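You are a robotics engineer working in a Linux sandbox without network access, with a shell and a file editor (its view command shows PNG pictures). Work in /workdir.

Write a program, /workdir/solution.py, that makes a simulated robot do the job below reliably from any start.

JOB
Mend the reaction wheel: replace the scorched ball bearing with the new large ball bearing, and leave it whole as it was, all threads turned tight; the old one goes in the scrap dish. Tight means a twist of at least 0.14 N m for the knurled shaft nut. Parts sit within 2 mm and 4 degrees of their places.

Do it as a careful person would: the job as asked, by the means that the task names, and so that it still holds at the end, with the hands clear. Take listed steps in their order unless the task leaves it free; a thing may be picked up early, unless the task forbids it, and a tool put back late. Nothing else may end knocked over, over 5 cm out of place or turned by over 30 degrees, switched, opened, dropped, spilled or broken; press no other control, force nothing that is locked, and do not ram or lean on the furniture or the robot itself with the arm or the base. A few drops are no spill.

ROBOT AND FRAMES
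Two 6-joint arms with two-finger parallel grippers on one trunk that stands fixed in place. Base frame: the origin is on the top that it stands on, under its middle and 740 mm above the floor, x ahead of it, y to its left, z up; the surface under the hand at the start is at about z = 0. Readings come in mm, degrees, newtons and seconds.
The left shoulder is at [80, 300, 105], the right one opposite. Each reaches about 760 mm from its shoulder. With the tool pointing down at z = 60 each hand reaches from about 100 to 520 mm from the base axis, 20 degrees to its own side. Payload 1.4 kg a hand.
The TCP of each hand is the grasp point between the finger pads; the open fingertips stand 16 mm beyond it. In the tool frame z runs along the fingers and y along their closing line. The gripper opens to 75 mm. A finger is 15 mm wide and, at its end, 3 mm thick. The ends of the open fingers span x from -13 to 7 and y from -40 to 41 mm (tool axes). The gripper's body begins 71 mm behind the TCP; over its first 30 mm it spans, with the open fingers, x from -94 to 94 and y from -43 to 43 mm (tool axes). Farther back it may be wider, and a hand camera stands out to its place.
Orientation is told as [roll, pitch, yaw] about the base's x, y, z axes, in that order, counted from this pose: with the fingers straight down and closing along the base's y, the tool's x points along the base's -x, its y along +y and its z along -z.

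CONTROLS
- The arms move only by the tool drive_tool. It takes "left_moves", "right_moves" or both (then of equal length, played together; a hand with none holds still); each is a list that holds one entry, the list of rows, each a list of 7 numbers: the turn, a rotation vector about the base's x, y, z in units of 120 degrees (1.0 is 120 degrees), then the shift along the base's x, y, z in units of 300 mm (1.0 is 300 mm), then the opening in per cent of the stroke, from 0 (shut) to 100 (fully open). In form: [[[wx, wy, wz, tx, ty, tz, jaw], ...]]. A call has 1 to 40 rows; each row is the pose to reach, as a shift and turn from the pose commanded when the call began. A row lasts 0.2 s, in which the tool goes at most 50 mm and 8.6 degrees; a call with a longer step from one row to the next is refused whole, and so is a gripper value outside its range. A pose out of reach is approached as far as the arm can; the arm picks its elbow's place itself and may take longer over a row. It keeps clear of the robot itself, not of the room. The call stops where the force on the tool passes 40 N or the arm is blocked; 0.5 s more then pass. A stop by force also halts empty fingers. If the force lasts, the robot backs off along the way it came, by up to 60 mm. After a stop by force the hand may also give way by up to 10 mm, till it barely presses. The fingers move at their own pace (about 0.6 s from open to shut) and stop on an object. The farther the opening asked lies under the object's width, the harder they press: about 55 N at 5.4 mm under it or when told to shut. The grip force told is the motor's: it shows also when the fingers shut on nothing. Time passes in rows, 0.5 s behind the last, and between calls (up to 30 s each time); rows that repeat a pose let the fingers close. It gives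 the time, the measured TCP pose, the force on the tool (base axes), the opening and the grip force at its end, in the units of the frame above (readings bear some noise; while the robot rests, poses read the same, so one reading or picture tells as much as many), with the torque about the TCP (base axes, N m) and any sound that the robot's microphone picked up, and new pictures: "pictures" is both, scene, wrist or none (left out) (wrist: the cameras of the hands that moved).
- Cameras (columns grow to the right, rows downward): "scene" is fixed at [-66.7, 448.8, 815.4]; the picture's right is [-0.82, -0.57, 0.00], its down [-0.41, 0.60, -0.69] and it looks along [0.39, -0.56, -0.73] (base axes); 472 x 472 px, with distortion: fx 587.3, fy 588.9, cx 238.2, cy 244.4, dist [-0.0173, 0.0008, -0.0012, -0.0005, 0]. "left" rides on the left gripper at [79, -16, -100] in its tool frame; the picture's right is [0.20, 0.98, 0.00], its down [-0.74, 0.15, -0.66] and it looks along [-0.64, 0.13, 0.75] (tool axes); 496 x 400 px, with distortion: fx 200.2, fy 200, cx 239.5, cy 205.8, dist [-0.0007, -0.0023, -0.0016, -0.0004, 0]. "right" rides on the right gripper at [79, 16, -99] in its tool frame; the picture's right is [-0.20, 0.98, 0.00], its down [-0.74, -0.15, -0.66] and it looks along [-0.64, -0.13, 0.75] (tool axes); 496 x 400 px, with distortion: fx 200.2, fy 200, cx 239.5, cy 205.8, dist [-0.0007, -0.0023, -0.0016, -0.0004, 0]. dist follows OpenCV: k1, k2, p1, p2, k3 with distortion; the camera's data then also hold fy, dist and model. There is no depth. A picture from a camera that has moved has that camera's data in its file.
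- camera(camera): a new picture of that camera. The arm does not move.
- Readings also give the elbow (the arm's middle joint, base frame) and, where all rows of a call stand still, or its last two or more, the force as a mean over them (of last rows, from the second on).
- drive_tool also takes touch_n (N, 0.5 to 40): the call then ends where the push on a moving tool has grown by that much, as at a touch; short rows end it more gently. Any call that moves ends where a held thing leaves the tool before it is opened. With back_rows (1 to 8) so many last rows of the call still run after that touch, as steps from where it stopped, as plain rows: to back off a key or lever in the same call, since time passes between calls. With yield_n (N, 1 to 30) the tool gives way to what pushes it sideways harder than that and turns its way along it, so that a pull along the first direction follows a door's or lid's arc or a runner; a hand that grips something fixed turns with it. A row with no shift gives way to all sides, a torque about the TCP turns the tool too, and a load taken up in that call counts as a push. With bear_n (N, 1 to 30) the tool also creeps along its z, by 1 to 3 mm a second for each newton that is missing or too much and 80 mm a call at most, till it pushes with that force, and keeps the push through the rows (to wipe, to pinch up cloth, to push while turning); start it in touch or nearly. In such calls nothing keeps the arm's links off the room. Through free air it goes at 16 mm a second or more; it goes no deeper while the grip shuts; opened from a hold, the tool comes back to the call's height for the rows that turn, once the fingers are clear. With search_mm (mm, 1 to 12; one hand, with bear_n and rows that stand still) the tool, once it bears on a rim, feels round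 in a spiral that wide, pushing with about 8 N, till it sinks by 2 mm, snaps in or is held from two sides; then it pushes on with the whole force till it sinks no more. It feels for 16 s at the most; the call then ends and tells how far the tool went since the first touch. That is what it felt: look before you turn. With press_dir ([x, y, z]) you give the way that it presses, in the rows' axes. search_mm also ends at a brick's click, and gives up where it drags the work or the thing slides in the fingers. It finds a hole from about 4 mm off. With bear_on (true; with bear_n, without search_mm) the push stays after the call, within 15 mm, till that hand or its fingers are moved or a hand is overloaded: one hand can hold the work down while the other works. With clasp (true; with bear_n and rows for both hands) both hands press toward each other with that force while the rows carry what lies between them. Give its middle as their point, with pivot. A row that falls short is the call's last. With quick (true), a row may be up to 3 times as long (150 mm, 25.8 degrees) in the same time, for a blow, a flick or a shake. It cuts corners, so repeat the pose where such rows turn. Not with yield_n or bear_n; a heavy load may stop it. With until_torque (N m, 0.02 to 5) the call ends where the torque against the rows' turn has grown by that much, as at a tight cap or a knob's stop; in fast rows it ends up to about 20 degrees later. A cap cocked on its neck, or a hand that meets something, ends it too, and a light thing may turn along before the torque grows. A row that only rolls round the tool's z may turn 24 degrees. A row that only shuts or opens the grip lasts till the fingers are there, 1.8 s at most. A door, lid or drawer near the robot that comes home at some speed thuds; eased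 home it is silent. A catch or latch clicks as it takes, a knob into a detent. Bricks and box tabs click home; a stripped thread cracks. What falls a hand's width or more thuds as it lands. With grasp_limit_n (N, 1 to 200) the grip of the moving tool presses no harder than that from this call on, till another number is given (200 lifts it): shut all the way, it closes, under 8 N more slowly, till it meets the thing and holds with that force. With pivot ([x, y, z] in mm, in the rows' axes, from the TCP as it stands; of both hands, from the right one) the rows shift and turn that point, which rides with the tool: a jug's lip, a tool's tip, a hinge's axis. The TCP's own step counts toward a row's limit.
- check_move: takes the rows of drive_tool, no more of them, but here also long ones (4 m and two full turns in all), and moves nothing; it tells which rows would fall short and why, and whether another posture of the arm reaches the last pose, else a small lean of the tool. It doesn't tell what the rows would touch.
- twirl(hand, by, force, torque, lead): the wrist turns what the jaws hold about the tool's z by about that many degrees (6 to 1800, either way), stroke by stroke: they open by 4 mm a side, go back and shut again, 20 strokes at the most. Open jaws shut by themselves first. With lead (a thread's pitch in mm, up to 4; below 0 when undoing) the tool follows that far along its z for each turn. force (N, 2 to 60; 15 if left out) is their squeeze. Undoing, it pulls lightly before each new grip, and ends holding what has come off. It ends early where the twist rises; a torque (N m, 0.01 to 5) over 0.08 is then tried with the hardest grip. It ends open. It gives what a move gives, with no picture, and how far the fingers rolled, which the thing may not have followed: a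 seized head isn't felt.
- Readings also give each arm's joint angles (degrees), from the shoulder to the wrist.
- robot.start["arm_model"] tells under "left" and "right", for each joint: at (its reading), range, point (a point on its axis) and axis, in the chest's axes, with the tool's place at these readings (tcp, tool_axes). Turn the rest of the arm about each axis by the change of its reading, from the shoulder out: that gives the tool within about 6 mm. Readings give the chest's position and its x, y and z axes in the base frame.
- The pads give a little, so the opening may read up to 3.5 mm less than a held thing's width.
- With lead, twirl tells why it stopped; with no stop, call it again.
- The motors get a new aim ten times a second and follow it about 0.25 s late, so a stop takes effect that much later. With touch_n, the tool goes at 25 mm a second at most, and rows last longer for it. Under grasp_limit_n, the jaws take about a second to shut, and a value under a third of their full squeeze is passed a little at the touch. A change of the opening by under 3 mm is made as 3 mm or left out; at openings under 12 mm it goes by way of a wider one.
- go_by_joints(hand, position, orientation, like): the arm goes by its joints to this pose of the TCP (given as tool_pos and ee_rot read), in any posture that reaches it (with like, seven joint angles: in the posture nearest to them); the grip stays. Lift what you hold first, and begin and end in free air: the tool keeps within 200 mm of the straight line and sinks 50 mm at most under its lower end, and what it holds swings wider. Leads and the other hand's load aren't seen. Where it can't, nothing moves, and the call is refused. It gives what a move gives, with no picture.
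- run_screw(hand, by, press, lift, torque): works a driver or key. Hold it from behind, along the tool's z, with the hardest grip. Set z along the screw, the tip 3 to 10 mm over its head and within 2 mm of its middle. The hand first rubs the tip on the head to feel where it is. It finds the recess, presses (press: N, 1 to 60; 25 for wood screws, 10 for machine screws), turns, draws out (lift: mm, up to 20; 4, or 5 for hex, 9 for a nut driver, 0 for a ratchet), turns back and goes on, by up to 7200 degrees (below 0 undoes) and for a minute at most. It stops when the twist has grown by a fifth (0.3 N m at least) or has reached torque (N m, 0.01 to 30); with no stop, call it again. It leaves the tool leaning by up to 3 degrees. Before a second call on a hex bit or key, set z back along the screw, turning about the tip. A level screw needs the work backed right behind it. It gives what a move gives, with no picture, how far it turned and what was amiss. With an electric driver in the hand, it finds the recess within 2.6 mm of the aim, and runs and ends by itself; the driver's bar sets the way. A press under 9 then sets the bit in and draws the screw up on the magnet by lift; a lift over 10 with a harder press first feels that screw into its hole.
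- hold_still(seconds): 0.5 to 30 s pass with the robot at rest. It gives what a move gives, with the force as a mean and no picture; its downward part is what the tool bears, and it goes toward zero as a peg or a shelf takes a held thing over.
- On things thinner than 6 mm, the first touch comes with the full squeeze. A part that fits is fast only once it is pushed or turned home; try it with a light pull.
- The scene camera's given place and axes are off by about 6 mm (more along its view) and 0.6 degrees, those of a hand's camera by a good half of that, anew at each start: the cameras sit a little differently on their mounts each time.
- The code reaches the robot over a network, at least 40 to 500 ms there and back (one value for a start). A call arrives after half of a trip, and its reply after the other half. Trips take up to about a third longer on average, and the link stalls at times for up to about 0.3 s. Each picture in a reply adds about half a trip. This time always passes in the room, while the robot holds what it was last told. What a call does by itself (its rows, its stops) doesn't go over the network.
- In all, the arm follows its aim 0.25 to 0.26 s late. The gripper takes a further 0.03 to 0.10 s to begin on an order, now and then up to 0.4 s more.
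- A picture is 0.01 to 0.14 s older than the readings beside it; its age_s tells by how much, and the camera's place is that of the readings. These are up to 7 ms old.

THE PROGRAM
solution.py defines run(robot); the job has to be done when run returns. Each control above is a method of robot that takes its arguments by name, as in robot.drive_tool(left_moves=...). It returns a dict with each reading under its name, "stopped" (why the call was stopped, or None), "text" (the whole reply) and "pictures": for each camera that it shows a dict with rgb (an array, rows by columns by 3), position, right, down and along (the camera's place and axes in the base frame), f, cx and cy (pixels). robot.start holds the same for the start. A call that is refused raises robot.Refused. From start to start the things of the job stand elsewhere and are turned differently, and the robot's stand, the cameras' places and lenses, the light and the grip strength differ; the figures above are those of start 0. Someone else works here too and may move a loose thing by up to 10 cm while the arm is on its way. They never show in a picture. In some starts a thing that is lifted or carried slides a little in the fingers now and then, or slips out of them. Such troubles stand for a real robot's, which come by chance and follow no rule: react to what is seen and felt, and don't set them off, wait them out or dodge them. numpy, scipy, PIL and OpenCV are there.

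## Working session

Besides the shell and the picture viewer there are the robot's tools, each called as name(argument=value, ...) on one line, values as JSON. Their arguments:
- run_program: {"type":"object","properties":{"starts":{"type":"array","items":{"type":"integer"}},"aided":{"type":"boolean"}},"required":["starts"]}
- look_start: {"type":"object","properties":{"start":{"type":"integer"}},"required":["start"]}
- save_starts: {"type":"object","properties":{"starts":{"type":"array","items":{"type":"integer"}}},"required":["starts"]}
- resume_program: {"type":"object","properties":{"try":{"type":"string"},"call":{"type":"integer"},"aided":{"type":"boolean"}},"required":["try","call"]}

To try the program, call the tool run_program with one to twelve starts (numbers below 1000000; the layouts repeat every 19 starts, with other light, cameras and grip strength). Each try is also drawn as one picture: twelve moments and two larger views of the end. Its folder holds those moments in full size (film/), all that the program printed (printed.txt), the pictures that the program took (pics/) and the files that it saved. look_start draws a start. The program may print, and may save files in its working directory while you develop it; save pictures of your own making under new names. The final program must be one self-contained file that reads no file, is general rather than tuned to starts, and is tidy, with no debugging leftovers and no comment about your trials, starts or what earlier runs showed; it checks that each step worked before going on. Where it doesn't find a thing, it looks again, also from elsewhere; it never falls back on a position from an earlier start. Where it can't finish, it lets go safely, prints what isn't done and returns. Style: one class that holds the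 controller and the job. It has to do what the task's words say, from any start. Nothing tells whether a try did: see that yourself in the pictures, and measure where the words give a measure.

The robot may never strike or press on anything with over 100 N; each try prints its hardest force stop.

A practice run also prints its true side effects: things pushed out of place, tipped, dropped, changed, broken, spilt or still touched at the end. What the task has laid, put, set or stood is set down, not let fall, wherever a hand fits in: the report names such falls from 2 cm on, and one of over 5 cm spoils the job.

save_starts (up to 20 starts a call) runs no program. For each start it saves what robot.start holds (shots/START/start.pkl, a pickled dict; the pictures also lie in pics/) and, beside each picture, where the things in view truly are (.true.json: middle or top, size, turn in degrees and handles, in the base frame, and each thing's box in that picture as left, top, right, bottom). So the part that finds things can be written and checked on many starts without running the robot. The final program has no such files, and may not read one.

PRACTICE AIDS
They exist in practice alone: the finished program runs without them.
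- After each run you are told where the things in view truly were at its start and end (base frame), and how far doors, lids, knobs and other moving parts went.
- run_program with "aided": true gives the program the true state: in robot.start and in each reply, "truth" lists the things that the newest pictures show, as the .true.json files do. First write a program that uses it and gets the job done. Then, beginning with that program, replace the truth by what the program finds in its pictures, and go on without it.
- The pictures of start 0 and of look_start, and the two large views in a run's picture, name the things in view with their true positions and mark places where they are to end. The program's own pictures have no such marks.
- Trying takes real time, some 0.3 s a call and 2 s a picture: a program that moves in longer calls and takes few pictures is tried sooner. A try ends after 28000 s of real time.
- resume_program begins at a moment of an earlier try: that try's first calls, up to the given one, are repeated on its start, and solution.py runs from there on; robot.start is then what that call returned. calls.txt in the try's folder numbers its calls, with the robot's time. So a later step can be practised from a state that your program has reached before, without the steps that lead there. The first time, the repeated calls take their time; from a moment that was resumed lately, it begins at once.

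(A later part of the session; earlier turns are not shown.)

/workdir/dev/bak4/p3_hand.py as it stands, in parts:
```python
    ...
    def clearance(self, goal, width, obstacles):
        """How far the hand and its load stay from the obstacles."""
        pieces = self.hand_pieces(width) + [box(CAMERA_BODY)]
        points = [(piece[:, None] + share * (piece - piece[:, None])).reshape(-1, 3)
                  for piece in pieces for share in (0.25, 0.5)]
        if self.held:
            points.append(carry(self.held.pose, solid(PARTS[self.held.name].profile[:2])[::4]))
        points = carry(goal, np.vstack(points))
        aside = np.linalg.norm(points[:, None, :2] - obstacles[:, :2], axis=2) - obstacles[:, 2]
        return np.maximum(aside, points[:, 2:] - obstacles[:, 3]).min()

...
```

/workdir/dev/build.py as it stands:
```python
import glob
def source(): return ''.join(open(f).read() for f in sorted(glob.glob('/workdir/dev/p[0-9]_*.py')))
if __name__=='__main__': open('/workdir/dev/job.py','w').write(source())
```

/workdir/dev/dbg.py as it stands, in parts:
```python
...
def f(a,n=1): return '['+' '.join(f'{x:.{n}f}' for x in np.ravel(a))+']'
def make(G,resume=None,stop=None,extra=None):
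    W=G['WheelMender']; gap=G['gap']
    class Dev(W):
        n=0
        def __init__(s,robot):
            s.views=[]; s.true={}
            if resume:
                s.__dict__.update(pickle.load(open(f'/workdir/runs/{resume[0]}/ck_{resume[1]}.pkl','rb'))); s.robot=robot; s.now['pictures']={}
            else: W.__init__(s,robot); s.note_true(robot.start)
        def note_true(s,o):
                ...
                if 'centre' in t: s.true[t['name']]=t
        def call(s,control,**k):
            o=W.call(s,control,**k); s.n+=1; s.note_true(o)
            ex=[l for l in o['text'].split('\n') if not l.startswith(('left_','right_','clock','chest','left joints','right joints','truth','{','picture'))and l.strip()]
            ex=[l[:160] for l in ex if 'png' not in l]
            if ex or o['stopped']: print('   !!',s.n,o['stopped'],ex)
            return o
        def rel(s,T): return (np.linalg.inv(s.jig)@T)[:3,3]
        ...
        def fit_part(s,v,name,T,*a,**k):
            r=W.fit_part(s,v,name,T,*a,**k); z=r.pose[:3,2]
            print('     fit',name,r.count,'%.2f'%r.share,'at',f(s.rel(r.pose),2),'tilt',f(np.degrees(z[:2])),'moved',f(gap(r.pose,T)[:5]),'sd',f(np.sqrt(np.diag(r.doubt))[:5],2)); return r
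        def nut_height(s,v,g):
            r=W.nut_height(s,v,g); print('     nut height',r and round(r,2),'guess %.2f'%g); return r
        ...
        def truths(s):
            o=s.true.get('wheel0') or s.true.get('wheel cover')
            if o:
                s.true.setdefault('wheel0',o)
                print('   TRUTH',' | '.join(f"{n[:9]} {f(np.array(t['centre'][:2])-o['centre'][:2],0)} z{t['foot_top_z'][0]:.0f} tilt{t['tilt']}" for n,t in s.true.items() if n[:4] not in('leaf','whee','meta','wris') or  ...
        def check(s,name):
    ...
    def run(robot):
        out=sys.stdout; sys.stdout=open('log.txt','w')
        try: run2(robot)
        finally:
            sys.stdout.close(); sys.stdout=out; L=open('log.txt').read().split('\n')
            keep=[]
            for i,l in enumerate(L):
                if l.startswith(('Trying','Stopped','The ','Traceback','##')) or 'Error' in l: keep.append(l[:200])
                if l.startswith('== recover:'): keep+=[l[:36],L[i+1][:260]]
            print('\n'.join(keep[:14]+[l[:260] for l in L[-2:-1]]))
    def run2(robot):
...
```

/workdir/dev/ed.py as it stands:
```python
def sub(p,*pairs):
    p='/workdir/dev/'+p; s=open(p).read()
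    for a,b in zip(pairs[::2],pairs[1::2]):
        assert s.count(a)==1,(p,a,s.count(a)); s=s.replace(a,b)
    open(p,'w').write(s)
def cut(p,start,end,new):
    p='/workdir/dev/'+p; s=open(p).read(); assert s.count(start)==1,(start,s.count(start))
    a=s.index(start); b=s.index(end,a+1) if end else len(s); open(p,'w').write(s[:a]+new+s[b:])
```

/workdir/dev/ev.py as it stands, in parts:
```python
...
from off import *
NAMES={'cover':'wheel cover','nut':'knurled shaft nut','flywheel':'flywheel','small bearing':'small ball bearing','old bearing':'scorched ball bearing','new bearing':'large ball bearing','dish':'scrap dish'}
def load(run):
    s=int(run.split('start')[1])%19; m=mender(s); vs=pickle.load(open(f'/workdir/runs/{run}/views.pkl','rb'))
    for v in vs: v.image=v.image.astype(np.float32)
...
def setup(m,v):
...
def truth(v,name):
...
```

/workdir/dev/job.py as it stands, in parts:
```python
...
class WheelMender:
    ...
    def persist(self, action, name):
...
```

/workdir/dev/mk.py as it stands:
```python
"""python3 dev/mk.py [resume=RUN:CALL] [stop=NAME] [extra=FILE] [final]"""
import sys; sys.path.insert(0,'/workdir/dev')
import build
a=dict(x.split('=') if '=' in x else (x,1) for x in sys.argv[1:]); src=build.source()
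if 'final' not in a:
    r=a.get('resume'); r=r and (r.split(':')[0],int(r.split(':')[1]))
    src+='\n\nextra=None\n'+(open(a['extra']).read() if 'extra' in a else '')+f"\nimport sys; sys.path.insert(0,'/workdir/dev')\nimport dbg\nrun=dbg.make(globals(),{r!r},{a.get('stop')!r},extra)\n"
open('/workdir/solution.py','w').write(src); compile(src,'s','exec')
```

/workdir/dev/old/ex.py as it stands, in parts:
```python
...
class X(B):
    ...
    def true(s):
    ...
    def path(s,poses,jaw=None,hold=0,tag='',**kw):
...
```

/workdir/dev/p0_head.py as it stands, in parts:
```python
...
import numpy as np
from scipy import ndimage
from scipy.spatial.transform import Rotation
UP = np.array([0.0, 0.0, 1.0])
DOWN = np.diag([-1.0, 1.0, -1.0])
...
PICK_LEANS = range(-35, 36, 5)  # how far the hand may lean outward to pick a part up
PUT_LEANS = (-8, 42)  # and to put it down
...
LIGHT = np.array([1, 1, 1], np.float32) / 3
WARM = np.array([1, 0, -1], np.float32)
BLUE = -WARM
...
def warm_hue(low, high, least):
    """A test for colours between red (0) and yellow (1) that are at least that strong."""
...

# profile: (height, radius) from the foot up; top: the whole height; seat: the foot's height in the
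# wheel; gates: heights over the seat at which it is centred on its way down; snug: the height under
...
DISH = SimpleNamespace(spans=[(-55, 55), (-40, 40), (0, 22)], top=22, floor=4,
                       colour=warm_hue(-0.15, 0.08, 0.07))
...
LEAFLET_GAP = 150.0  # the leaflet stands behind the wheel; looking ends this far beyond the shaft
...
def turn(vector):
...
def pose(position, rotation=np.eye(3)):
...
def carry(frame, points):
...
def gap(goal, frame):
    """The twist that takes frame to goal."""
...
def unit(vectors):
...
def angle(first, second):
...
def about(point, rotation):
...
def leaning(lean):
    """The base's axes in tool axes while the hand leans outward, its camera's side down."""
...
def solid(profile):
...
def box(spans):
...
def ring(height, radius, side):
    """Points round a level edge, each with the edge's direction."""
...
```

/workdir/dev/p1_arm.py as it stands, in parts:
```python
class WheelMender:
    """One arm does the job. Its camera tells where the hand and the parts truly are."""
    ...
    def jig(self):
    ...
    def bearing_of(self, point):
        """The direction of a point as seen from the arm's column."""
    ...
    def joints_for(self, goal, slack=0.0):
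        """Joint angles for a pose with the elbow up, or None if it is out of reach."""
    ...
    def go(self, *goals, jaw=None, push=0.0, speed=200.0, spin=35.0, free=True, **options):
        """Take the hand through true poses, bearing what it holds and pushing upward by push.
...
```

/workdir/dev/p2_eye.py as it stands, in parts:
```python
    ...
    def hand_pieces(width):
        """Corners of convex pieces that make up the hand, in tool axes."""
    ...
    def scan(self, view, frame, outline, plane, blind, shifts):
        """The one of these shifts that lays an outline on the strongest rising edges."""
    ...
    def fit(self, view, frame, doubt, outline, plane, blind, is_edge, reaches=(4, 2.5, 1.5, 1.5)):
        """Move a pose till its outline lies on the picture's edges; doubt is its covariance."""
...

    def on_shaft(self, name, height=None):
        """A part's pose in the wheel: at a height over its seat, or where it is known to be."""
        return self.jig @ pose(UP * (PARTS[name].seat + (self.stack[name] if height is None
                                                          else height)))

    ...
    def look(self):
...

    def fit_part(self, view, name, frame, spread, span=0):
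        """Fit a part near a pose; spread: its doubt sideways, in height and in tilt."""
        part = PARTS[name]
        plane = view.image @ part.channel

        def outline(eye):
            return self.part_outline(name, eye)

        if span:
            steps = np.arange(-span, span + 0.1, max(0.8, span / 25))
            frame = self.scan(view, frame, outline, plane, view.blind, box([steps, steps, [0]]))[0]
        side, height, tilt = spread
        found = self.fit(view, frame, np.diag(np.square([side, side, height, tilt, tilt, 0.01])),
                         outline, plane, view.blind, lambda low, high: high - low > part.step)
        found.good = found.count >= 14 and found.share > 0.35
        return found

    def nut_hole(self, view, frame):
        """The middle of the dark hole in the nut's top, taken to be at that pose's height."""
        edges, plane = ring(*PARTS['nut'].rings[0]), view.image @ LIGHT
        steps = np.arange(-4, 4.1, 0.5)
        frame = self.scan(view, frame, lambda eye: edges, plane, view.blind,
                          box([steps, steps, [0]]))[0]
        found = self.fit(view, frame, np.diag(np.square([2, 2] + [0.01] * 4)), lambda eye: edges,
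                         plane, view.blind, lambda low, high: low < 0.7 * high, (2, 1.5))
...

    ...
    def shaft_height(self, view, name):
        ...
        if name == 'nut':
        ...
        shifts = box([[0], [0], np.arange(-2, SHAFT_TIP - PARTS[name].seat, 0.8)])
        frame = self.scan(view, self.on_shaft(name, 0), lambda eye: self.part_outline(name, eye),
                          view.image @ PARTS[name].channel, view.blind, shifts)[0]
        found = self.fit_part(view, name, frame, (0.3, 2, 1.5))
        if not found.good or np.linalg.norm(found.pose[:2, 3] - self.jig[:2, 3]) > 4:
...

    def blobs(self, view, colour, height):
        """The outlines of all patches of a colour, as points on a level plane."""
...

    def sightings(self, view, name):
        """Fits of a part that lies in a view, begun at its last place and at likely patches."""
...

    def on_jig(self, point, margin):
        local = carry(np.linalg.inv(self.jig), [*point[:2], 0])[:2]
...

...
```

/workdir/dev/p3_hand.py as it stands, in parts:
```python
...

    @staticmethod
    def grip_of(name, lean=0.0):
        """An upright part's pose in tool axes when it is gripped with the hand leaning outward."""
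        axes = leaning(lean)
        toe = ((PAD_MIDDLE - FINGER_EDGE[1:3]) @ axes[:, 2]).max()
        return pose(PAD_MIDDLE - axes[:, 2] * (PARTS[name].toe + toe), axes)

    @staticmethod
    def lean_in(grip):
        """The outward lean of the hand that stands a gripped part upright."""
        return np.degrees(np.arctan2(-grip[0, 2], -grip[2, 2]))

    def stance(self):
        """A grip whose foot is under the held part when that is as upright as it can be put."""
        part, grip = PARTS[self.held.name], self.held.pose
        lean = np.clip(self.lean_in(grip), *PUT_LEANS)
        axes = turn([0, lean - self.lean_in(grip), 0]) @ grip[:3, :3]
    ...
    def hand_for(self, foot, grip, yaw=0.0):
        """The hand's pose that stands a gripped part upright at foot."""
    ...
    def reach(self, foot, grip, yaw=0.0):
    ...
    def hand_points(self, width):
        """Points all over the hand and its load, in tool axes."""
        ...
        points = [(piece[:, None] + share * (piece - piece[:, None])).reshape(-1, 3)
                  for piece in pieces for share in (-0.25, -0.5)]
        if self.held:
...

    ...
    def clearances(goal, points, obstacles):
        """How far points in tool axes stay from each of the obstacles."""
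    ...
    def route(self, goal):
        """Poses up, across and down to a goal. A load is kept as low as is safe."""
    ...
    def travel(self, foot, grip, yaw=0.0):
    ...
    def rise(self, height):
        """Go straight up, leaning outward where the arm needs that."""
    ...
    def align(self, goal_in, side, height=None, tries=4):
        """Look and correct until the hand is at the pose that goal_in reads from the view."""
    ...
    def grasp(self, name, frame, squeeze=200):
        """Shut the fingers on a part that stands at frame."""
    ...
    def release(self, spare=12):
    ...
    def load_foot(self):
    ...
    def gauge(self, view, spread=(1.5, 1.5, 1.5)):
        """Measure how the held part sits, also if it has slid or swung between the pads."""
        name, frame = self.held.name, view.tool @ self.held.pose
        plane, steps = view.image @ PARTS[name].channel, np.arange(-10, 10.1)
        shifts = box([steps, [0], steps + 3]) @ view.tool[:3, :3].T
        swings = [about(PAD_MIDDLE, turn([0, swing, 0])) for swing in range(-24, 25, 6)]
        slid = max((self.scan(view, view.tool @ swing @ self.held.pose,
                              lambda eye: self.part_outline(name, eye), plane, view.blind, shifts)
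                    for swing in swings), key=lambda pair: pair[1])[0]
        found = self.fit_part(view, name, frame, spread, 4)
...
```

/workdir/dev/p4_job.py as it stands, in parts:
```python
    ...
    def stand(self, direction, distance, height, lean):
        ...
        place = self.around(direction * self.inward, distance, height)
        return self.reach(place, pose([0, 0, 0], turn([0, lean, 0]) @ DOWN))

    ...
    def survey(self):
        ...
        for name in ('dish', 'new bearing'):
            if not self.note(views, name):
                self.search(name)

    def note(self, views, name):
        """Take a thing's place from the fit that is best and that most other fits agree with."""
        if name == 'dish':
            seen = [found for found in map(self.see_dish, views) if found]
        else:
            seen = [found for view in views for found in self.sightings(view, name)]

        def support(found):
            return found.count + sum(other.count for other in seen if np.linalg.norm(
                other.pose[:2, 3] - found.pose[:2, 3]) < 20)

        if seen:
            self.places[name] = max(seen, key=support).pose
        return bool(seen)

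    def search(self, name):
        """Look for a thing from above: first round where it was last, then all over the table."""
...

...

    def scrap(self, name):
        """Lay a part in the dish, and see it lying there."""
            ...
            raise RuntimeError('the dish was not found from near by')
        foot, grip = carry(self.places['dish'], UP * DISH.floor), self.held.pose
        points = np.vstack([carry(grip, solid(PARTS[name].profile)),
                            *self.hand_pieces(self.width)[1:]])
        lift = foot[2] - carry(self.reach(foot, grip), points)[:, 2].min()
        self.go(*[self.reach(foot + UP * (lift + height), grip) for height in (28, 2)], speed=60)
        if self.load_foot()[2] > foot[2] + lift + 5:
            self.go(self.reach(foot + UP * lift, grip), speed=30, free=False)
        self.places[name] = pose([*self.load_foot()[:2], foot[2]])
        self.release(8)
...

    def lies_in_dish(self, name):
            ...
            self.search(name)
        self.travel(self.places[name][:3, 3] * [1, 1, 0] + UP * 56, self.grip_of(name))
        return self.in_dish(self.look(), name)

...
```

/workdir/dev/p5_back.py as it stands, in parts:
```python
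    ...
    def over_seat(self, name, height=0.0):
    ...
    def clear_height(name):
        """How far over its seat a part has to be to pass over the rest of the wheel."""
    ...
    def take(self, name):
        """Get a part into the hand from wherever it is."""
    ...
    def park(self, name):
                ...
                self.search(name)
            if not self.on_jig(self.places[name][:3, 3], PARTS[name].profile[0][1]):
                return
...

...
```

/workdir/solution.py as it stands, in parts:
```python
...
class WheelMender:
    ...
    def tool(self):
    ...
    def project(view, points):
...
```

```bash
cd /workdir/dev; python3 - <<'E'
from ed import *
sub('p3_hand.py',"(-0.25, -0.5)","(0.25, 0.5)")
cut('p0_head.py','# profile: (height','DISH =','''def part_model(profile, rings, slope=0.0, under=None, lip=None, **figures):
    return SimpleNamespace(profile=profile, radius=profile[0][1], top=profile[-1][0], rings=rings,
                           slope=slope, under=under, lip=lip, **figures)


def bearing_model(radius, rings, **figures):
    return part_model([(0, radius), (10, radius)], rings, under=rings, width=2 * radius, weight=0.4,
                      **figures)


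# profile: (height, radius) from the foot up; seat: the foot's height in the wheel; gates: heights
# over the seat at which it is centred on its way down; snug: the height under which the wheel holds
# it; width: the diameter that is gripped; toe: the fingertips' height over the foot in a grip.
# rings: (height, radius, side) of round edges, side being 1 where the channel rises outward by at
# least step; slope: how steeply the face falls away at them; under: the rings that it shows when
# turned over; lip: the radius of an edge at the foot, of which only the near side shows.
PARTS = {
    'cover': part_model(
        [(0, 56.5), (34, 56.5), (68, 30), (86, 15)], [(68.8, 30.1, 1), (34.7, 56.5, -1)], slope=1.4,
        lip=56.5, seat=18, gates=(68, 12), snug=8, width=30, toe=70.5, weight=2.0,
        colour=is_blue, channel=BLUE, step=0.012),
    'nut': part_model(
        [(0, 14), (14, 14)], [(14, 4.4, 1), (14, 14, 1)], under=[(14, 4.4, 1), (10, 14, 1)], lip=9,
        seat=65, gates=(13.5,), snug=7, width=28, toe=2.5, weight=0.5,
        colour=is_grey, channel=LIGHT, step=0.02),
    'flywheel': part_model(
        [(0, 47), (14.5, 47), (37, 14)], [(14.5, 38, 1), (14.5, 46.95, -1)],
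        seat=27, gates=(53,), snug=38, width=43, toe=14, weight=3.7,
        colour=warm_hue(0.35, 0.7, 0.05), channel=WARM, step=0.03),
    'small bearing': bearing_model(
        14, [(10.3, 8.6, 1), (10.3, 11.2, -1)], seat=54, gates=(26, 14), snug=10, toe=3,
        colour=is_blue, channel=BLUE, step=0.02),
    'old bearing': bearing_model(
        16, [(10.5, 8.9, -1), (10.5, 13, 1)], seat=26, gates=(), snug=38, toe=1,
        colour=warm_hue(0.15, 0.45, 0.015), channel=WARM, step=0.004),
    'new bearing': bearing_model(
        16, [(10.7, 8.9, 1), (10.7, 12.9, -1)], seat=26, gates=(54, 41), snug=38, toe=1,
        colour=warm_hue(0.09, 0.35, 0.25), channel=WARM, step=0.06),
}
# Ways in which a dropped part may lie: (tilt, count of directions), and heights on the jig.
TILTS = [(0, 1), (22, 6), (45, 10), (68, 12), (90, 14)]
LEDGES = (8, 22, 40, 62)
''')
cut('p2_eye.py','    @staticmethod\n    def part_outline','    def on_shaft','''    @staticmethod
    def part_outline(name, eye):
        """The round edges of a part that show to an eye at that place in the part's frame."""
        part, edges = PARTS[name], []
        face = -1 if part.under and eye[2] < part.top / 2 else 1
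        for height, radius, side in part.rings if face > 0 else part.under:
            points = ring(height if face > 0 else part.top - height, radius, side * face)
            normals = UP + part.slope * unit(points[:, :3] * [1, 1, 0])
            facing = ((eye - points[:, :3]) * normals).sum(axis=1)
            edges.append(points[facing >= min(facing.max(), 0)] if part.slope else points)
        if part.lip and (face < 0 or not part.under):
            points = ring(0, part.lip, -face)
            edges.append(points[((eye - points[:, :3]) * unit(points[:, :3])).sum(axis=1) > 35])
        return np.vstack(edges)

''')
cut('p2_eye.py','    def fit_part(','    def nut_hole','''    def scan_part(self, view, name, frame, shifts):
        return self.scan(view, frame, partial(self.part_outline, name),
                         view.image @ PARTS[name].channel, view.blind, shifts)

    def refit(self, view, name, frame, doubt):
        part = PARTS[name]
        found = self.fit(view, frame, doubt, partial(self.part_outline, name),
                         view.image @ part.channel, view.blind,
                         lambda low, high: high - low > part.step)
        found.good = found.count >= 14 and found.share > 0.35
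        return found

    def fit_part(self, view, name, frame, spread, span=0):
        """Fit a part near a pose; spread: its doubt sideways, in height and in tilt."""
        if span:
            steps = np.arange(-span, span + 0.1, max(0.8, span / 25))
            frame = self.scan_part(view, name, frame, box([steps, steps, [0]]))[0]
        side, height, tilt = spread
        doubt = np.diag(np.square([side, side, height, tilt, tilt, tilt]))
        doubt[3:, 3:] -= 0.999 * tilt ** 2 * np.outer(frame[:3, 2], frame[:3, 2])
        return self.refit(view, name, frame, doubt)

''')
sub('p2_eye.py','''        frame = self.scan(view, self.on_shaft(name, 0), lambda eye: self.part_outline(name, eye),
                          view.image @ PARTS[name].channel, view.blind, shifts)[0]
''','''        frame = self.scan_part(view, name, self.on_shaft(name, 0), shifts)[0]
''')
sub('p3_hand.py','''        plane, steps = view.image @ PARTS[name].channel, np.arange(-10, 10.1)
''','''        steps = np.arange(-10, 10.1)
''','''        slid = max((self.scan(view, view.tool @ swing @ self.held.pose,
                              lambda eye: self.part_outline(name, eye), plane, view.blind, shifts)
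''','''        slid = max((self.scan_part(view, name, view.tool @ swing @ self.held.pose, shifts)
''')
cut('p2_eye.py','    def sightings(','    def on_jig','''    def patches(self, view, name):
        """The middles of patches that may be a part's face, at the height that this has upright."""
        (_, inner, _), (height, outer, _) = PARTS[name].rings
        for colour in [PARTS[name].colour] + [is_dark_spot] * (name == 'nut'):
            for points in self.blobs(view, colour, height):
                middle, size = cv2.minEnclosingCircle(points)
                ray = np.r_[middle, height] - view.eye
                if (0.7 * inner < size < 2.2 * outer and ray @ view.camera[:3, 2] > 30
                        and np.linalg.norm(ray) < 480):
                    yield np.r_[middle, height]

    def sightings(self, view, name):
        """Fits of a part in a view: as it lay before, and upright on the table at each patch."""
        starts = [self.places[name]] if name in self.places else []
        starts += [pose(middle * [1, 1, 0]) for middle in self.patches(view, name)
                   if not self.on_jig(middle, 0)]
        fits = [self.fit_part(view, name, start, (4, 2.5, 0.3), 7 + PARTS[name].rings[1][1] / 2)
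                for start in starts if (start[:3, 3] - view.eye) @ view.camera[:3, 2] > 30]
        return [found for found in fits
                if found.count >= 22 and found.share > (0.66 if name == 'nut' else 0.42)]

    def lies(self, name, eye, ray):
        """All poses in which a dropped part may show a face along a ray."""
        part = PARTS[name]
        height, over = part.rings[1][0], about(UP * part.top / 2, DOWN)
        for tilt, count in TILTS if part.under else TILTS[:3]:
            for direction in np.arange(count) * 360 / count:
                axes = turn(turn(UP * direction)[:, 0] * tilt)
                level = height * axes[2, 2] + part.radius * np.sin(np.radians(tilt))
                for ledge in (0, *LEDGES) if angle(axes[:, 2], -ray) < 72 else ():
                    face = eye + ray * (ledge + level - eye[2]) / ray[2]
                    central = np.linalg.norm((face - self.jig[:3, 3])[:2]) < part.radius + 57
                    if (not self.on_jig(face, -10) if ledge == 0 else
                            self.on_jig(face, 10) if ledge == LEDGES[0] else central):
                        frame = pose(face - height * axes[:, 2], axes)
                        yield from [frame] + [frame @ over] * (name == 'nut')

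    def guesses(self, view, name):
        """Fits of a part in a view, however it may lie; the best come first."""
        steps = np.arange(-4, 4.1) * PARTS[name].radius / 15
        shifts, fits = box([steps, steps, [0]]) @ view.camera[:3, :3].T, []
        for middle in self.patches(view, name):
            if middle[0] < self.jig[0, 3] + LEAFLET_GAP:
                tries = [self.scan_part(view, name, frame, shifts)
                         for frame in self.lies(name, view.eye, middle - view.eye)]
                fits += [self.fit_part(view, name, frame, (5, 6, 10))
                         for frame, _ in sorted(tries, key=lambda pair: -pair[1])[:4]]
        return sorted((found for found in fits if found.count >= 20 and found.share > 0.4),
                      key=lambda found: -found.count)

    def agreed_pose(self, views, name):
        """The pose of a part that fits several views best, or None if none fits two of them."""
        options = []
        for view in views:
            for found in self.guesses(view, name)[:6]:
                fits = []
                for other in views * 2:
                    found = self.refit(other, name, found.pose, found.doubt + 0.3 * np.eye(6))
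                    fits.append(found)
                counts = [found.count for found in fits[len(views):] if found.good]
                if len(counts) >= 2:
                    options.append((sum(counts), found.pose))
        return max(options, key=lambda option: option[0], default=(0, None))[1]

''')
s=open('p5_back.py').read()+'';
for p in('p2_eye.py','p4_job.py','p5_back.py'):
    s=open(p).read().replace('.profile[0][1]','.radius'); open(p,'w').write(s)
sub('p4_job.py',"pose([0, 0, 0], turn([0, lean, 0]) @ DOWN)","pose([0, 0, 0], leaning(lean))",
'''            if not self.note(views, name):
                self.search(name)

''','''            self.note(views, name)
        self.map_wall()
        for name in {'dish', 'new bearing'} - set(self.places):
            self.search(name)
        self.map_wall()

    def map_wall(self):
        """Take the far edge of the bare table as the foot of the leaflet, which leans back."""
        taken = (self.room == 0) & (self.grid[:, 0] > self.jig[0, 3] + 95)
        for name, frame in {'wheel': self.jig, **self.places}.items():
            size = {'wheel': 125, 'dish': 100}.get(name, 50)
            taken &= np.linalg.norm(self.grid - frame[:3, 3], axis=1) > size
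        feet = [self.grid[taken & (self.grid[:, 1] == y)][:1, :2] for y in range(-600, 601, 30)]
        self.wall = [(x + depth + 18, y, 18, 30 + 2.5 * depth)
                     for x, y in np.vstack(feet) for depth in (0, 30, 60, 90)]

''')
cut('p4_job.py','    def search(','    def scrap(','''    def forget(self, name):
        if name in self.places:
            self.lost_at[name] = self.places.pop(name)[:3, 3]

    def views_round(self, point):
        """Views of a point from three sides, with the fingertips as close over it as is safe."""
        obstacles, points, views = self.obstacles(), self.hand_points(75), []
        self.jaw = 75
        for yaw in (-60, 0, 60):
            goals = (self.hand_for(point + UP * height, pose(UP * 16, leaning(lean)), yaw)
                     for height in (35, 55, 75, 95) for lean in (25, 12, 38, 0))
            for goal in goals:
                if (self.joints_for(goal) is not None
                        and self.clearances(goal, points, obstacles).min() > 15):
                    self.go(*self.route(goal), pictures='wrist')
                    views.append(self.look())
                    break
        return views

    def inspect(self, name, point):
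        """Find out whether and how a part lies near a point."""
        part = PARTS[name]
        for _ in range(3):
            frame = self.agreed_pose(self.views_round(point + UP * part.top), name)
            self.places.pop(name, None)
            if frame is None:
                return False
            if name != 'nut' and frame[2, 2] < 0:
                frame = frame @ about(UP * part.top / 2, DOWN)
            self.places[name], before, point = frame, point, self.footing(name, frame)
            if np.linalg.norm((point - before)[:2]) < 50:
                break
        return True

    def search(self, name):
        """Look for a thing from above: first round where it was last, then all over the table."""
        self.forget(name)
        last, tried = self.lost_at.get(name, self.jig[:3, 3]) * [1, 1, 0], []
        if name != 'dish' and self.inspect(name, last):
            return
        stands = [self.stand(direction, *row)
                  for row in SEARCH_STANDS for direction in range(-46, 91, 17)]
        stands.sort(key=lambda stand: np.linalg.norm((carry(stand, [-15, 0, 100]) - last)[:2]))
        obstacles, points = self.obstacles(), self.hand_points(self.jaw)
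        for stand in stands:
            if self.clearances(stand, points, obstacles).min() < 15:
                continue
            self.go(*self.route(stand), pictures='wrist')
            view = self.look()
            if name == 'dish':
                if self.note([view], name):
                    return
                continue
            for point in (self.footing(name, found.pose) for found in self.guesses(view, name)[:3]):
                if all(np.linalg.norm((point - other)[:2]) > 25 for other in tried):
                    tried.append(point)
                    if self.inspect(name, point):
                        return
        raise RuntimeError('the %s was not found' % name)

    # ---------------------------------------------------------------- on the table

    @staticmethod
    def footing(name, frame):
        """Where an upright part would stand to be gripped at the same point as one at this pose."""
        core = UP * (PARTS[name].toe + 4.5)
        return carry(frame, core) - core

    @staticmethod
    def askew(frame):
        return abs(frame[2, 2]) < np.cos(np.radians(9))

    def hold_for(self, name, frame):
        """The yaw and the grip that take a part so that it can be stood upright, with most room."""
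        foot, options = self.footing(name, frame), []
        obstacles, points = self.obstacles(name), self.hand_points(PARTS[name].width + 20)
        yaws = np.arange(-105, 106, 15)
        if self.askew(frame):
            across = np.degrees(np.arctan2(frame[1, 2], frame[0, 2])) - self.bearing_of(foot)
            yaws = (across + np.array([0, 180])) % 360 - 180
        for lean in PICK_LEANS:
            grip = self.grip_of(name, lean)
            for yaw in yaws:
                goals = [self.hand_for(foot + UP * height, grip, yaw) for height in (0, 30)]
                needed = self.lean_in(np.linalg.inv(goals[0]) @ frame)
                room = self.clearances(goals[0], points, obstacles)
                cost = (abs(needed) + abs(needed - np.clip(needed, *PUT_LEANS)) + abs(yaw) / 10
                        + (np.maximum(15 - room, 0) + 4 * np.maximum(3 - room, 0)).sum())
                options.append((cost, goals, yaw, grip))
        for _, goals, yaw, grip in sorted(options, key=lambda option: option[0]):
            if all(self.joints_for(goal) is not None for goal in goals):
                return yaw, grip
        raise RuntimeError('the %s is out of reach' % name)

    def hover(self, name):
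        """Bring the open fingers over a loose part; give the yaw and the grip that take it."""
        part = PARTS[name]
        for _ in range(4):
            if name not in self.places:
                self.search(name)
            frame = self.places[name]
            yaw, grip = self.hold_for(name, frame)
            self.jaw = part.width + 20
            self.travel(self.footing(name, frame) + UP * (part.top - part.toe + 24), grip, yaw)
            view = self.look()
            if self.askew(frame):
                return yaw, grip
            if not self.note([view], name):
                self.forget(name)
            elif np.linalg.norm(gap(self.places[name], frame)[:3]) < 12:
                return yaw, grip
        raise RuntimeError('the %s was not found from near by' % name)

    def pick_up(self, name):
        yaw, grip = self.hover(name)

        def goal_in(view):
            found = self.fit_part(view, name, self.places[name], (2, 1.5, 0.3), 4)
            if found.good:
                self.places[name] = found.pose
            elif not self.askew(self.places[name]):
                raise RuntimeError('the %s is no longer under the hand' % name)
            return self.hand_for(self.footing(name, self.places[name]), grip, yaw)

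        foot = self.footing(name, self.places[name])
        above = PARTS[name].top - PARTS[name].toe + 10
        self.go(*[self.hand_for(foot + UP * height, grip, yaw) for height in (above, 0.5)],
                speed=70, pictures='wrist')
        self.align(goal_in, 1.3, 1.1)
        frame = self.places[name]
        self.forget(name)
        self.grasp(name, frame)
        self.rise(18)
        self.gauge(self.look())

    def fetch(self, name):
        """Take a loose part; till it sits straight in the fingers, stand it up and take it anew."""
        for _ in range(6):
            self.pick_up(name)
            if -7 < self.lean_in(self.held.pose) < (9 if name == 'nut' else 39):
                return
            self.set_down()
        raise RuntimeError('the %s could not be stood upright' % name)

    def parking_spot(self, name):
        """A bare place near the wheel where the hand can stand a part and take it up again."""
        radius, wheel = PARTS[name].radius, self.jig[:3, 3]
        distance = np.linalg.norm(self.grid[:, :2] - self.column, axis=1)
        spare = self.room - radius - 22
        for other, frame in self.places.items():
            size = 70 if other == 'dish' else PARTS[other].radius
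            apart = 70 if 'cover' in (name, other) else 55
            spare = np.minimum(spare, np.linalg.norm(self.grid - frame[:3, 3], axis=1)
                               - radius - size - apart)
        for snag in self.snags:
            spare = np.minimum(spare, np.linalg.norm((self.grid - snag)[:, :2], axis=1) - 130)
        cost = (np.linalg.norm(self.grid - wheel, axis=1) + 12 * np.maximum(-spare, 0)
                + 3 * np.maximum(np.abs(distance - 290) - 70, 0)
                + 1.5 * np.maximum(self.grid[:, 0] - wheel[0] - 20, 0)
                + 0.6 * np.maximum((wheel[1] - self.grid[:, 1]) * np.sign(self.column[1]) + 60, 0))
        obstacles, points = self.obstacles(), self.hand_points(PARTS[name].width + 14)
        stance = self.stance()
        for index in np.argsort(cost)[:3000:3]:
            goal = self.hand_for(self.grid[index], stance)
            if (self.clearances(goal, points, obstacles).min() > 8
                    and self.joints_for(goal) is not None):
                return self.grid[index]
        raise RuntimeError('there is no room to put the %s down' % name)

    def set_down(self):
        """Stand the held part on a bare place: lower it till the table bears it, and let go."""
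        name = self.held.name
        part, spot = PARTS[name], self.parking_spot(name)
        self.travel(spot + UP * 16, self.stance())
        self.gauge(self.look())
        stance = self.stance()
        for depth in (0, 4, 8):
            self.go(self.reach(spot - UP * depth, stance), speed=30, free=False,
                    push=-part.weight - 1)
            foot = carry(self.tool, stance[:3, 3])
            if foot[2] > -depth - 1:
                break
        self.places[name] = pose(foot * [1, 1, 0])
        if angle(self.held.pose[:3, 2], stance[:3, 2]) > 25:
            self.forget(name)
        self.release()
        self.rise(part.top - part.toe + 16)

''')
cut('p4_job.py',"        foot, grip = carry(self.places['dish'], UP * DISH.floor), self.held.pose","        self.places[name] = pose([*self.load_foot()[:2]",'''        foot, grip = carry(self.places['dish'], UP * DISH.floor), self.held.pose
        points = np.vstack([carry(grip, solid(PARTS[name].profile)),
                            *self.hand_pieces(self.width)[1:]])
        lift = foot[2] - carry(self.reach(foot, grip), points)[:, 2].min()
        self.go(*[self.reach(foot + UP * (lift + height), grip) for height in (28, 2)], speed=60)
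        if self.load_foot()[2] > foot[2] + lift + 5:
            self.go(self.reach(foot + UP * lift, grip), speed=30, free=False)
''')
sub('p4_job.py','''        self.travel(self.places[name][:3, 3] * [1, 1, 0] + UP * 56, self.grip_of(name))
''','''        if self.on_jig(self.places[name][:3, 3], 20):
            return False
        self.travel(self.places[name][:3, 3] * [1, 1, 0] + UP * 56, self.grip_of(name))
''')
E
python3 mk.py; python3 -c "
import off"; grep -n "profile\[" p*.py
```

```text
p0_head.py:59:    return SimpleNamespace(profile=profile, radius=profile[0][1], top=profile[-1][0], rings=rings,
p2_eye.py:274:        rim = carry(found.pose, circle(*PARTS[name].profile[0]))[:, 2]
p3_hand.py:78:            points.append(carry(self.held.pose, solid(PARTS[self.held.name].profile[:2])[::4]))
```

```bash
cd /workdir/dev; python3 - <<'E'
from ed import *
sub('dbg.py',"def make(G,resume=None,stop=None,extra=None):\n","""NAMES={'cover':'wheel cover','nut':'knurled shaft nut','flywheel':'flywheel','small bearing':'small ball bearing','old bearing':'scorched ball bearing','new bearing':'large ball bearing','dish':'scrap dish'}
def make(G,resume=None,stop=None,extra=None,DROP=None):
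""","""        def call(s,control,**k):
""","""        opening=False; dropped=0; rng=None
        def drive(s,aims,*a,**k):
            h=s.held
            if DROP and h and h.name not in s.stack and s.jaw==0 and s.dropped<DROP.get('max',4):
                if s.rng is None: s.rng=np.random.default_rng(int(abs(s.robot.start['left_tool_pos'][2])*1000+abs(s.robot.start['right_tool_pos'][0])*10+s.robot.start['pictures']['scene']['rgb'].sum()%9973 if 'scene' in s.robot.start.get('pictures',{}) else 0)+DROP.get('salt',0))
                if not hasattr(h,'fuse'): h.fuse=int(s.rng.integers(2,DROP.get('rows',36))) if s.rng.random()<DROP.get(h.name.split()[0],0) else 10**9
                if h.fuse<min(len(aims),38):
                    s.opening=True; s.dropped+=1; h.fuse,n=10**9,h.fuse
                    k.pop('pictures',None); W.drive(s,(aims+aims[-1:]*2)[:n+2],*a,**k); s.opening=False
                    print('## drop',h.name,'at',f(s.rel(s.tool@h.pose),0),'call',s.n)
                    s.call('hold_still',seconds=0.5)
                    return W.drive(s,[s.aim]*4)
                h.fuse-=len(aims)
            return W.drive(s,aims,*a,**k)
        def inspect(s,name,point):
            n=s.n; r=W.inspect(s,name,point); t=s.true.get(NAMES[name]); o=s.true.get('wheel0'); T=s.places.get(name)
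            est='-' if T is None else f(G['carry'](T,[0,0,G['PARTS'][name].top/2])-s.jig[:3,3],0)+' tilt %.0f'%G['angle'](T[:3,2],G['UP'])
            print('## inspect',name,f'{n}-{s.n}','at',f((point-s.jig[:3,3])[:2],0),'est',est,'true',t and o and f(np.array(t['centre'])-[*o['centre'][:2],0],0)+' tilt %.0f'%t['tilt']); return r
        def hold_for(s,name,T):
            y,g=W.hold_for(s,name,T); print(('## ' if abs(s.lean_in(g))>1 else '   ')+'hold',name,'yaw %.0f lean %.0f'%(y,s.lean_in(g))); return y,g
        def call(s,control,**k):
            if s.opening and control=='drive_tool':
                for row in k[s.hand+'_moves'][0][-2:]: row[6]=(G['PARTS'][s.held.name].width+5)/.75
""","keep[:14]","keep[:40]","""                if l.startswith('== recover:'): keep+=[l[:36],L[i+1][:260]]
""","""                if l.startswith('== recover:') and not DROP: keep+=[l[:36],L[i+1][:260]]
""","""            r=W.fit_part(s,v,name,T,*a,**k); z=r.pose[:3,2]
""","""            r=W.fit_part(s,v,name,T,*a,**k); z=r.pose[:3,2]
            if a[0]==(5,6,10): return r
""")
sub('mk.py',"{a.get('stop')!r},extra)","{a.get('stop')!r},extra,{eval('dict('+a['drop'].replace(':','=')+')') if 'drop' in a else None!r})")
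E
python3 mk.py drop=nut:0.6,max:3; tail -2 ../solution.py
cat > /tmp/t2.py <<'E'
import sys,time; sys.path.insert(0,'/workdir/dev')
from ev import *
ims=[]
for run in('019_start17','019_start10','018_start3'):
    m,vs=load(run); c=0
    for v in vs:
        setup(m,v); t=v.true.get('knurled shaft nut')
        if not t or v.held or t['foot_top_z'][0]>5: continue
        p=truth(v,'nut'); d=np.linalg.norm(p-v.eye); u=m.project(v,p)
        if d>300 or not(20<u[0]<476 and 20<u[1]<380) or v.blind[int(u[1]),int(u[0])]: continue
        if v.n in(65,66,67): continue
        if c>=7: break
        c+=1; t0=time.time(); g=m.guesses(v,'nut'); 
        print(run,v.n,t['tilt'],round(d),'%.1fs'%(time.time()-t0),len(list(m.patches(v,'nut'))),[(f.count,round(f.share,2),round(angle(f.pose[:3,2],UP)),np.round(carry(f.pose,UP*7)-p-UP*7).tolist()) for f in g[:4]])
E
python3 /tmp/t2.py
```

```text
import dbg
run=dbg.make(globals(),None,None,extra,{'nut': 0.6, 'max': 3})Traceback (most recent call last):
  File "/tmp/t2.py", line 13, in <module>
    c+=1; t0=time.time(); g=m.guesses(v,'nut');
                            ~~~~~~~~~^^^^^^^^^
  File "/workdir/dev/job.py", line 749, in guesses
    fits += [self.fit_part(view, name, frame, (5, 6, 10))
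             ~~~~~~~~~~~~~^^^^^^^^^^^^^^^^^^^^^^^^^^^^^^^
  File "/workdir/dev/job.py", line 658, in fit_part
    doubt[3:, 3:] -= 0.999 * tilt ** 2 * np.outer(frame[:3, 2], frame[:3, 2])
numpy._core._exceptions._UFuncOutputCastingError: Cannot cast ufunc 'subtract' output from dtype('float64') to dtype('int64') with casting rule 'same_kind'
```

```bash
cd /workdir/dev; python3 - <<'E'
from ed import *
sub('p2_eye.py','''        doubt = np.diag(np.square([side, side, height, tilt, tilt, tilt]))
        doubt[3:, 3:] -= 0.999 * tilt ** 2 * np.outer(frame[:3, 2], frame[:3, 2])
        return self.refit(view, name, frame, doubt)
''','''        axes = linalg.block_diag(np.eye(3), frame[:3, :3])
        doubt = axes @ np.diag(np.square([side, side, height, tilt, tilt, 0.01])) @ axes.T
        return self.refit(view, name, frame, doubt)
''')
sub('p0_head.py','from scipy import ndimage','from scipy import linalg, ndimage')
E
python3 /tmp/t2.py
```

```text
019_start17 61 180 293 1.8s 24 [(41, np.float64(0.58), 179, [1.0, -3.0, -0.0]), (38, np.float64(0.66), 4, [1.0, -1.0, -1.0]), (37, np.float64(0.64), 5, [2.0, 1.0, 1.0]), (35, np.float64(0.6), 4, [1.0, -2.0, -2.0])]
019_start17 63 180 252 2.6s 20 [(46, np.float64(0.79), 6, [-2.0, 1.0, 5.0]), (45, np.float64(0.78), 6, [-1.0, 1.0, 5.0]), (45, np.float64(0.78), 5, [-1.0, 1.0, 5.0]), (44, np.float64(0.76), 5, [-1.0, 0.0, 3.0])]
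019_start17 64 180 258 2.8s 26 [(34, np.float64(0.49), 179, [2.0, -2.0, 1.0]), (33, np.float64(0.47), 179, [2.0, -2.0, 2.0]), (32, np.float64(0.55), 6, [1.0, -3.0, -3.0]), (31, np.float64(0.53), 6, [1.0, -4.0, -4.0])]
019_start17 78 180 258 1.9s 21 [(34, np.float64(0.59), 11, [1.0, -4.0, -3.0]), (34, np.float64(0.52), 156, [4.0, 9.0, 10.0]), (34, np.float64(0.49), 179, [2.0, -2.0, 1.0]), (34, np.float64(0.49), 179, [2.0, -2.0, 2.0])]
019_start17 113 180 258 1.4s 17 [(35, np.float64(0.5), 179, [1.0, -3.0, 1.0]), (34, np.float64(0.49), 179, [1.0, -2.0, 1.0]), (32, np.float64(0.55), 6, [1.0, -2.0, -2.0]), (32, np.float64(0.45), 156, [-2.0, 1.0, 8.0])]
019_start17 132 180 257 2.6s 22 [(36, np.float64(0.51), 179, [1.0, -1.0, 2.0]), (35, np.float64(0.5), 179, [1.0, -2.0, 2.0]), (30, np.float64(0.52), 6, [1.0, -2.0, -2.0]), (30, np.float64(0.45), 155, [4.0, 9.0, 10.0])]
019_start17 133 180 258 2.1s 20 [(35, np.float64(0.6), 6, [1.0, -5.0, -5.0]), (35, np.float64(0.5), 179, [1.0, -2.0, 1.0]), (35, np.float64(0.5), 179, [1.0, -2.0, 1.0]), (34, np.float64(0.59), 6, [1.0, -3.0, -3.0])]
019_start10 118 0 183 1.8s 26 [(35, np.float64(0.73), 2, [-1.0, -0.0, -0.0]), (35, np.float64(0.73), 41, [3.0, 2.0, 2.0]), (35, np.float64(0.73), 41, [3.0, 2.0, 1.0]), (35, np.float64(0.73), 4, [-0.0, -0.0, -1.0])]
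019_start10 139 0 171 1.4s 13 [(57, np.float64(0.98), 1, [0.0, 0.0, 2.0]), (57, np.float64(0.98), 1, [1.0, 0.0, 3.0]), (57, np.float64(0.98), 1, [0.0, 0.0, 2.0]), (39, np.float64(0.67), 75, [-5.0, -2.0, 7.0])]
019_start10 140 0 145 1.4s 15 [(55, np.float64(0.95), 0, [-1.0, -0.0, 1.0]), (55, np.float64(0.95), 0, [-1.0, -0.0, 1.0]), (54, np.float64(0.93), 0, [-0.0, -0.0, 2.0]), (54, np.float64(0.93), 0, [-0.0, -0.0, 2.0])]
018_start3 147 0 172 2.2s 24 [(57, np.float64(0.98), 2, [-0.0, -1.0, 4.0]), (57, np.float64(0.98), 2, [-0.0, -1.0, 4.0]), (57, np.float64(0.98), 1, [-0.0, -2.0, 4.0]), (57, np.float64(0.98), 1, [-0.0, -1.0, 4.0])]
018_start3 148 0 149 2.4s 28 [(56, np.float64(0.97), 1, [-1.0, -3.0, 2.0]), (56, np.float64(0.97), 1, [-1.0, -3.0, 2.0]), (56, np.float64(0.97), 1, [-1.0, -3.0, 2.0]), (56, np.float64(0.97), 1, [-1.0, -3.0, 2.0])]
018_start3 149 0 147 2.2s 25 [(57, np.float64(0.98), 2, [-1.0, -3.0, 2.0]), (57, np.float64(0.98), 2, [-0.0, -3.0, 2.0]), (56, np.float64(0.97), 1, [-0.0, -3.0, 2.0]), (36, np.float64(0.62), 85, [-3.0, -10.0, 7.0])]
018_start3 158 164 256 2.3s 27 [(39, np.float64(0.54), 46, [358.0, -164.0, -10.0]), (37, np.float64(0.52), 49, [361.0, -171.0, -12.0]), (36, np.float64(0.5), 50, [361.0, -162.0, -13.0]), (35, np.float64(0.52), 176, [-15.0, 1.0, 7.0])]
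018_start3 159 164 250 2.4s 32 [(37, np.float64(0.64), 18, [-15.0, 1.0, 7.0]), (37, np.float64(0.64), 18, [-15.0, 1.0, 7.0]), (36, np.float64(0.62), 24, [-18.0, 1.0, 7.0]), (35, np.float64(0.6), 23, [-18.0, 2.0, 8.0])]
018_start3 166 164 254 2.4s 25 [(37, np.float64(0.55), 177, [-15.0, 2.0, 7.0]), (36, np.float64(0.51), 170, [210.0, -36.0, 60.0]), (36, np.float64(0.51), 167, [216.0, -41.0, 53.0]), (36, np.float64(0.51), 167, [215.0, -40.0, 54.0])]
018_start3 167 164 249 1.9s 23 [(34, np.float64(0.59), 19, [-15.0, 1.0, 8.0]), (34, np.float64(0.59), 5, [-16.0, 2.0, 4.0]), (34, np.float64(0.59), 19, [-15.0, 1.0, 8.0]), (34, np.float64(0.59), 19, [-18.0, 3.0, 9.0])]
```

```bash
cd /workdir/dev; cat > ex_tpl.py <<'E'
ATTEMPTS=4
def _exercise(s,name):
    s.take(name)
    s.travel(s.over_seat(name,s.clear_height(name)),s.held.pose)
    s.rise(2)
    s.set_down()
_steps=WheelMender.steps
def _more(s):
    out=[]
    for text,fn in _steps(s):
        out.append((text,fn))
        for name,count in EX.get(text,[]):
            def again(name=name):
                if s.dropped<MAXD: s.persist(partial(_exercise,s),name)
            out+=[('exercise '+name,again)]*count
    return out
WheelMender.steps=_more
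E
cat > ex_nut.py <<'E'
EX={'take the nut off':[('nut',4)]}; MAXD=4
E
cat ex_tpl.py >> ex_nut.py; python3 mk.py extra=ex_nut.py drop=nut:0.7,max:4,rows:28 "stop=take the flywheel off"
```

```text
(no output)
```

run_program(starts=[0,3,14], aided=true)

```text
start 0: the program ran to its end; ended at 496 s after 181 calls; force stops 0; side effects: none; picture: runs/021_start0/film.png
truly, at the start (base frame, mm): large ball bearing middle [182.0, -40.0, 5.0], turned 69.0 degrees; wheel cover middle [270.0, 80.0, 61.0], turned -90.0 degrees; scrap dish inside top [320.0, -210.0, 4.0], turned -90.0 degrees; scrap dish middle [320.0, -210.0, 11.0], turned -90.0 degrees; leaflet middle [584.0, -38.0, 133.0], turned -91.0 degrees
truly, at the end (base frame, mm): large ball bearing middle [182.0, -40.0, 5.0], turned 69.0 degrees; flywheel middle [270.0, 80.0, 41.0], turned -90.0 degrees; small ball bearing middle [270.0, 80.0, 59.0], turned -90.0 degrees; knurled shaft nut middle [154.0, 88.0, 7.0], turned 69.0 degrees; wheel cover middle [284.0, 249.0, 43.0], turned -56.0 degrees; scrap dish inside top [320.0, -210.0, 4.0], turned -90.0 degrees; metal wrist band middle [197.0, -720.0, 30.0], turned -90.0 degrees; scrap dish middle [320.0, -210.0, 11.0], turned -90.0 degrees; wrist band tester test button middle [347.0, -835.0, 83.0], slid to -0.0 (shut 0.0, open 5.0); metal wrist band middle [197.0, -862.0, 30.0], turned -60.0 degrees; leaflet middle [584.0, -38.0, 133.0], turned -91.0 degrees
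truly, parts that move: wrist band tester test button slides from 0 (shut) to 5 (open) mm: -0 at the start, -0 to -0 on the way, -0 at the end
## drop nut at [-109 10 95] call 69
Trying again, as the nut slipped out of the fingers.
## inspect nut 74-77 at [-109 8] est [-114 4 8] tilt 0 true [-113 6 7] tilt 0
## drop nut at [-10 0 95] call 104
Trying again, as the nut slipped out of the fingers.
Trying again, as the nut slipped out of the fingers.
## drop nut at [-1 -0 92] call 129
Trying again, as the nut slipped out of the fingers.
## drop nut at [-87 4 99] call 155
Trying again, as the nut slipped out of the fingers.
## inspect nut 160-165 at [-86 2] est [-116 -48 9] tilt 1 true [-116 -45 7] tilt 0
The wheel is mended.
   TRUTH large bal [-88 -120] z0 tilt0 | wheel cov [14 169] z0 tilt0 | scrap dis [50 -290] z0 tilt0 | flywheel [0 0] z27 tilt0 | small bal [0 0] z54 tilt0 | knurled s [-116 8] z0 tilt0

start 3: the program ran to its end; ended at 999 s after 237 calls; force stops 0; side effects: none; picture: runs/021_start3/film.png
truly, at the start (base frame, mm): large ball bearing middle [280.0, -59.0, 5.0], turned 163.0 degrees; wheel cover middle [270.0, 80.0, 61.0], turned -90.0 degrees; scrap dish inside top [320.0, -210.0, 4.0], turned -90.0 degrees; scrap dish middle [320.0, -210.0, 11.0], turned -90.0 degrees; leaflet middle [489.0, -29.0, 133.0], turned -88.0 degrees
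truly, at the end (base frame, mm): 
truly, parts that move: wrist band tester test button slides from 0 (shut) to 5 (open) mm: -0 at the start, -0 to -0 on the way, -0 at the end
Trying again, as the nut could not be gripped.
## inspect nut 64-67 at [-1 -1] est - true [-41 -140 7] tilt 180
## inspect nut 68-71 at [-39 -141] est [-41 -142 9] tilt 178 true [-41 -140 7] tilt 180
## hold nut yaw -90 lean -35
## drop nut at [-121 9 92] call 96
Trying again, as the nut slipped out of the fingers.
## inspect nut 101-104 at [-120 7] est [-124 -17 8] tilt 0 true [-123 -15 7] tilt 0
## drop nut at [-43 7 97] call 119
Trying again, as the nut slipped out of the fingers.
## inspect nut 124-127 at [-43 6] est - true [-225 -36 10] tilt 169
## inspect nut 128-131 at [-8 -114] est [13 -140 5] tilt 11 true [-225 -36 10] tilt 169
## hold nut yaw 43 lean -5
Trying again, as the nut could not be gripped.
## inspect nut 139-142 at [12 -139] est - true [-225 -36 10] tilt 169
## inspect nut 143-148 at [2 -126] est - true [-225 -36 10] tilt 169
## inspect nut 148-154 at [25 1] est - true [-225 -36 10] tilt 169
## inspect nut 155-155 at [131 -284] est - true [-225 -36 10] tilt 169
## inspect nut 157-157 at [133 -2] est - true [-225 -36 10] tilt 169
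## inspect nut 158-159 at [-228 -41] est - true [-225 -36 10] tilt 169
## inspect nut 162-168 at [-75 22] est - true [-225 -36 10] tilt 169
## inspect nut 170-176 at [41 32] est - true [-225 -36 10] tilt 169
## inspect nut 177-183 at [36 -49] est - true [-225 -36 10] tilt 169
## inspect nut 184-189 at [-11 -68] est - true [-225 -36 10] tilt 169
## inspect nut 189-190 at [124 108] est - true [-225 -36 10] tilt 169
## inspect nut 192-194 at [109 -34] est - true [-225 -36 10] tilt 169
## inspect nut 195-201 at [32 -23] est - true [-225 -36 10] tilt 169
## inspect nut 202-203 at [133 44] est - true [-225 -36 10] tilt 169
## inspect nut 203-203 at [151 -49] est - true [-225 -36 10] tilt 169
## inspect nut 204-207 at [14 151] est - true [-225 -36 10] tilt 169
## inspect nut 209-212 at [99 120] est - true [-225 -36 10] tilt 169
## inspect nut 221-222 at [-127 814] est - true [-225 -36 10] tilt 169
Trying again, as the nut was not found.
## inspect nut 225-228 at [12 -139] est [14 -140 5] tilt 12 true [-225 -36 10] tilt 169
Stopped, as the nut could not be gripped. Not done: exercise nut, exercise nut.
   TRUTH large bal [10 -139] z0 tilt0 | wheel cov [-1 168] z0 tilt0 | scrap dis [50 -290] z0 tilt0 | flywheel [0 -1] z25 tilt3 | small bal [0 0] z54 tilt9 | knurled s [-225 -36] z0 tilt169

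start 14: the program ran to its end; ended at 307 s after 134 calls; force stops 0; side effects: none; picture: runs/021_start14/film.png
truly, at the start (base frame, mm): large ball bearing middle [86.0, 70.0, 5.0], turned 171.0 degrees; wheel cover middle [220.0, 130.0, 61.0], turned -90.0 degrees; scrap dish inside top [257.0, -41.0, 4.0], turned -104.0 degrees; leaflet middle [438.0, 131.0, 133.0], turned -93.0 degrees; scrap dish middle [257.0, -41.0, 11.0], turned -104.0 degrees
truly, at the end (base frame, mm): large ball bearing middle [86.0, 70.0, 5.0], turned 171.0 degrees; flywheel middle [220.0, 130.0, 41.0], turned -90.0 degrees; small ball bearing middle [220.0, 130.0, 59.0], turned -90.0 degrees; knurled shaft nut middle [112.0, -10.0, 7.0], turned 80.0 degrees; wheel cover middle [268.0, 382.0, 43.0], turned -26.0 degrees; scrap dish inside top [257.0, -41.0, 4.0], turned -104.0 degrees; scrap dish middle [257.0, -41.0, 11.0], turned -104.0 degrees; metal wrist band middle [147.0, -670.0, 30.0], turned -90.0 degrees; leaflet middle [438.0, 131.0, 133.0], turned -93.0 degrees; metal wrist band middle [147.0, -812.0, 30.0], turned -60.0 degrees
truly, parts that move: wrist band tester test button slides from 0 (shut) to 5 (open) mm: -0 at the start, -0 to -0 on the way, -0 at the end
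## drop nut at [-0 0 87] call 55
Trying again, as the nut slipped out of the fingers.
## drop nut at [-100 -139 5] call 69
## drop nut at [-100 -141 93] call 105
Trying again, as the nut slipped out of the fingers.
## inspect nut 110-112 at [-98 -143] est [-88 -127 9] tilt 1 true [-88 -126 7] tilt 0
The wheel is mended.
   TRUTH large bal [-134 -60] z0 tilt0 | wheel cov [48 252] z0 tilt0 | scrap dis [37 -171] z0 tilt0 | flywheel [0 0] z27 tilt0 | small bal [0 0] z54 tilt0 | knurled s [-108 -140] z0 tilt0
```

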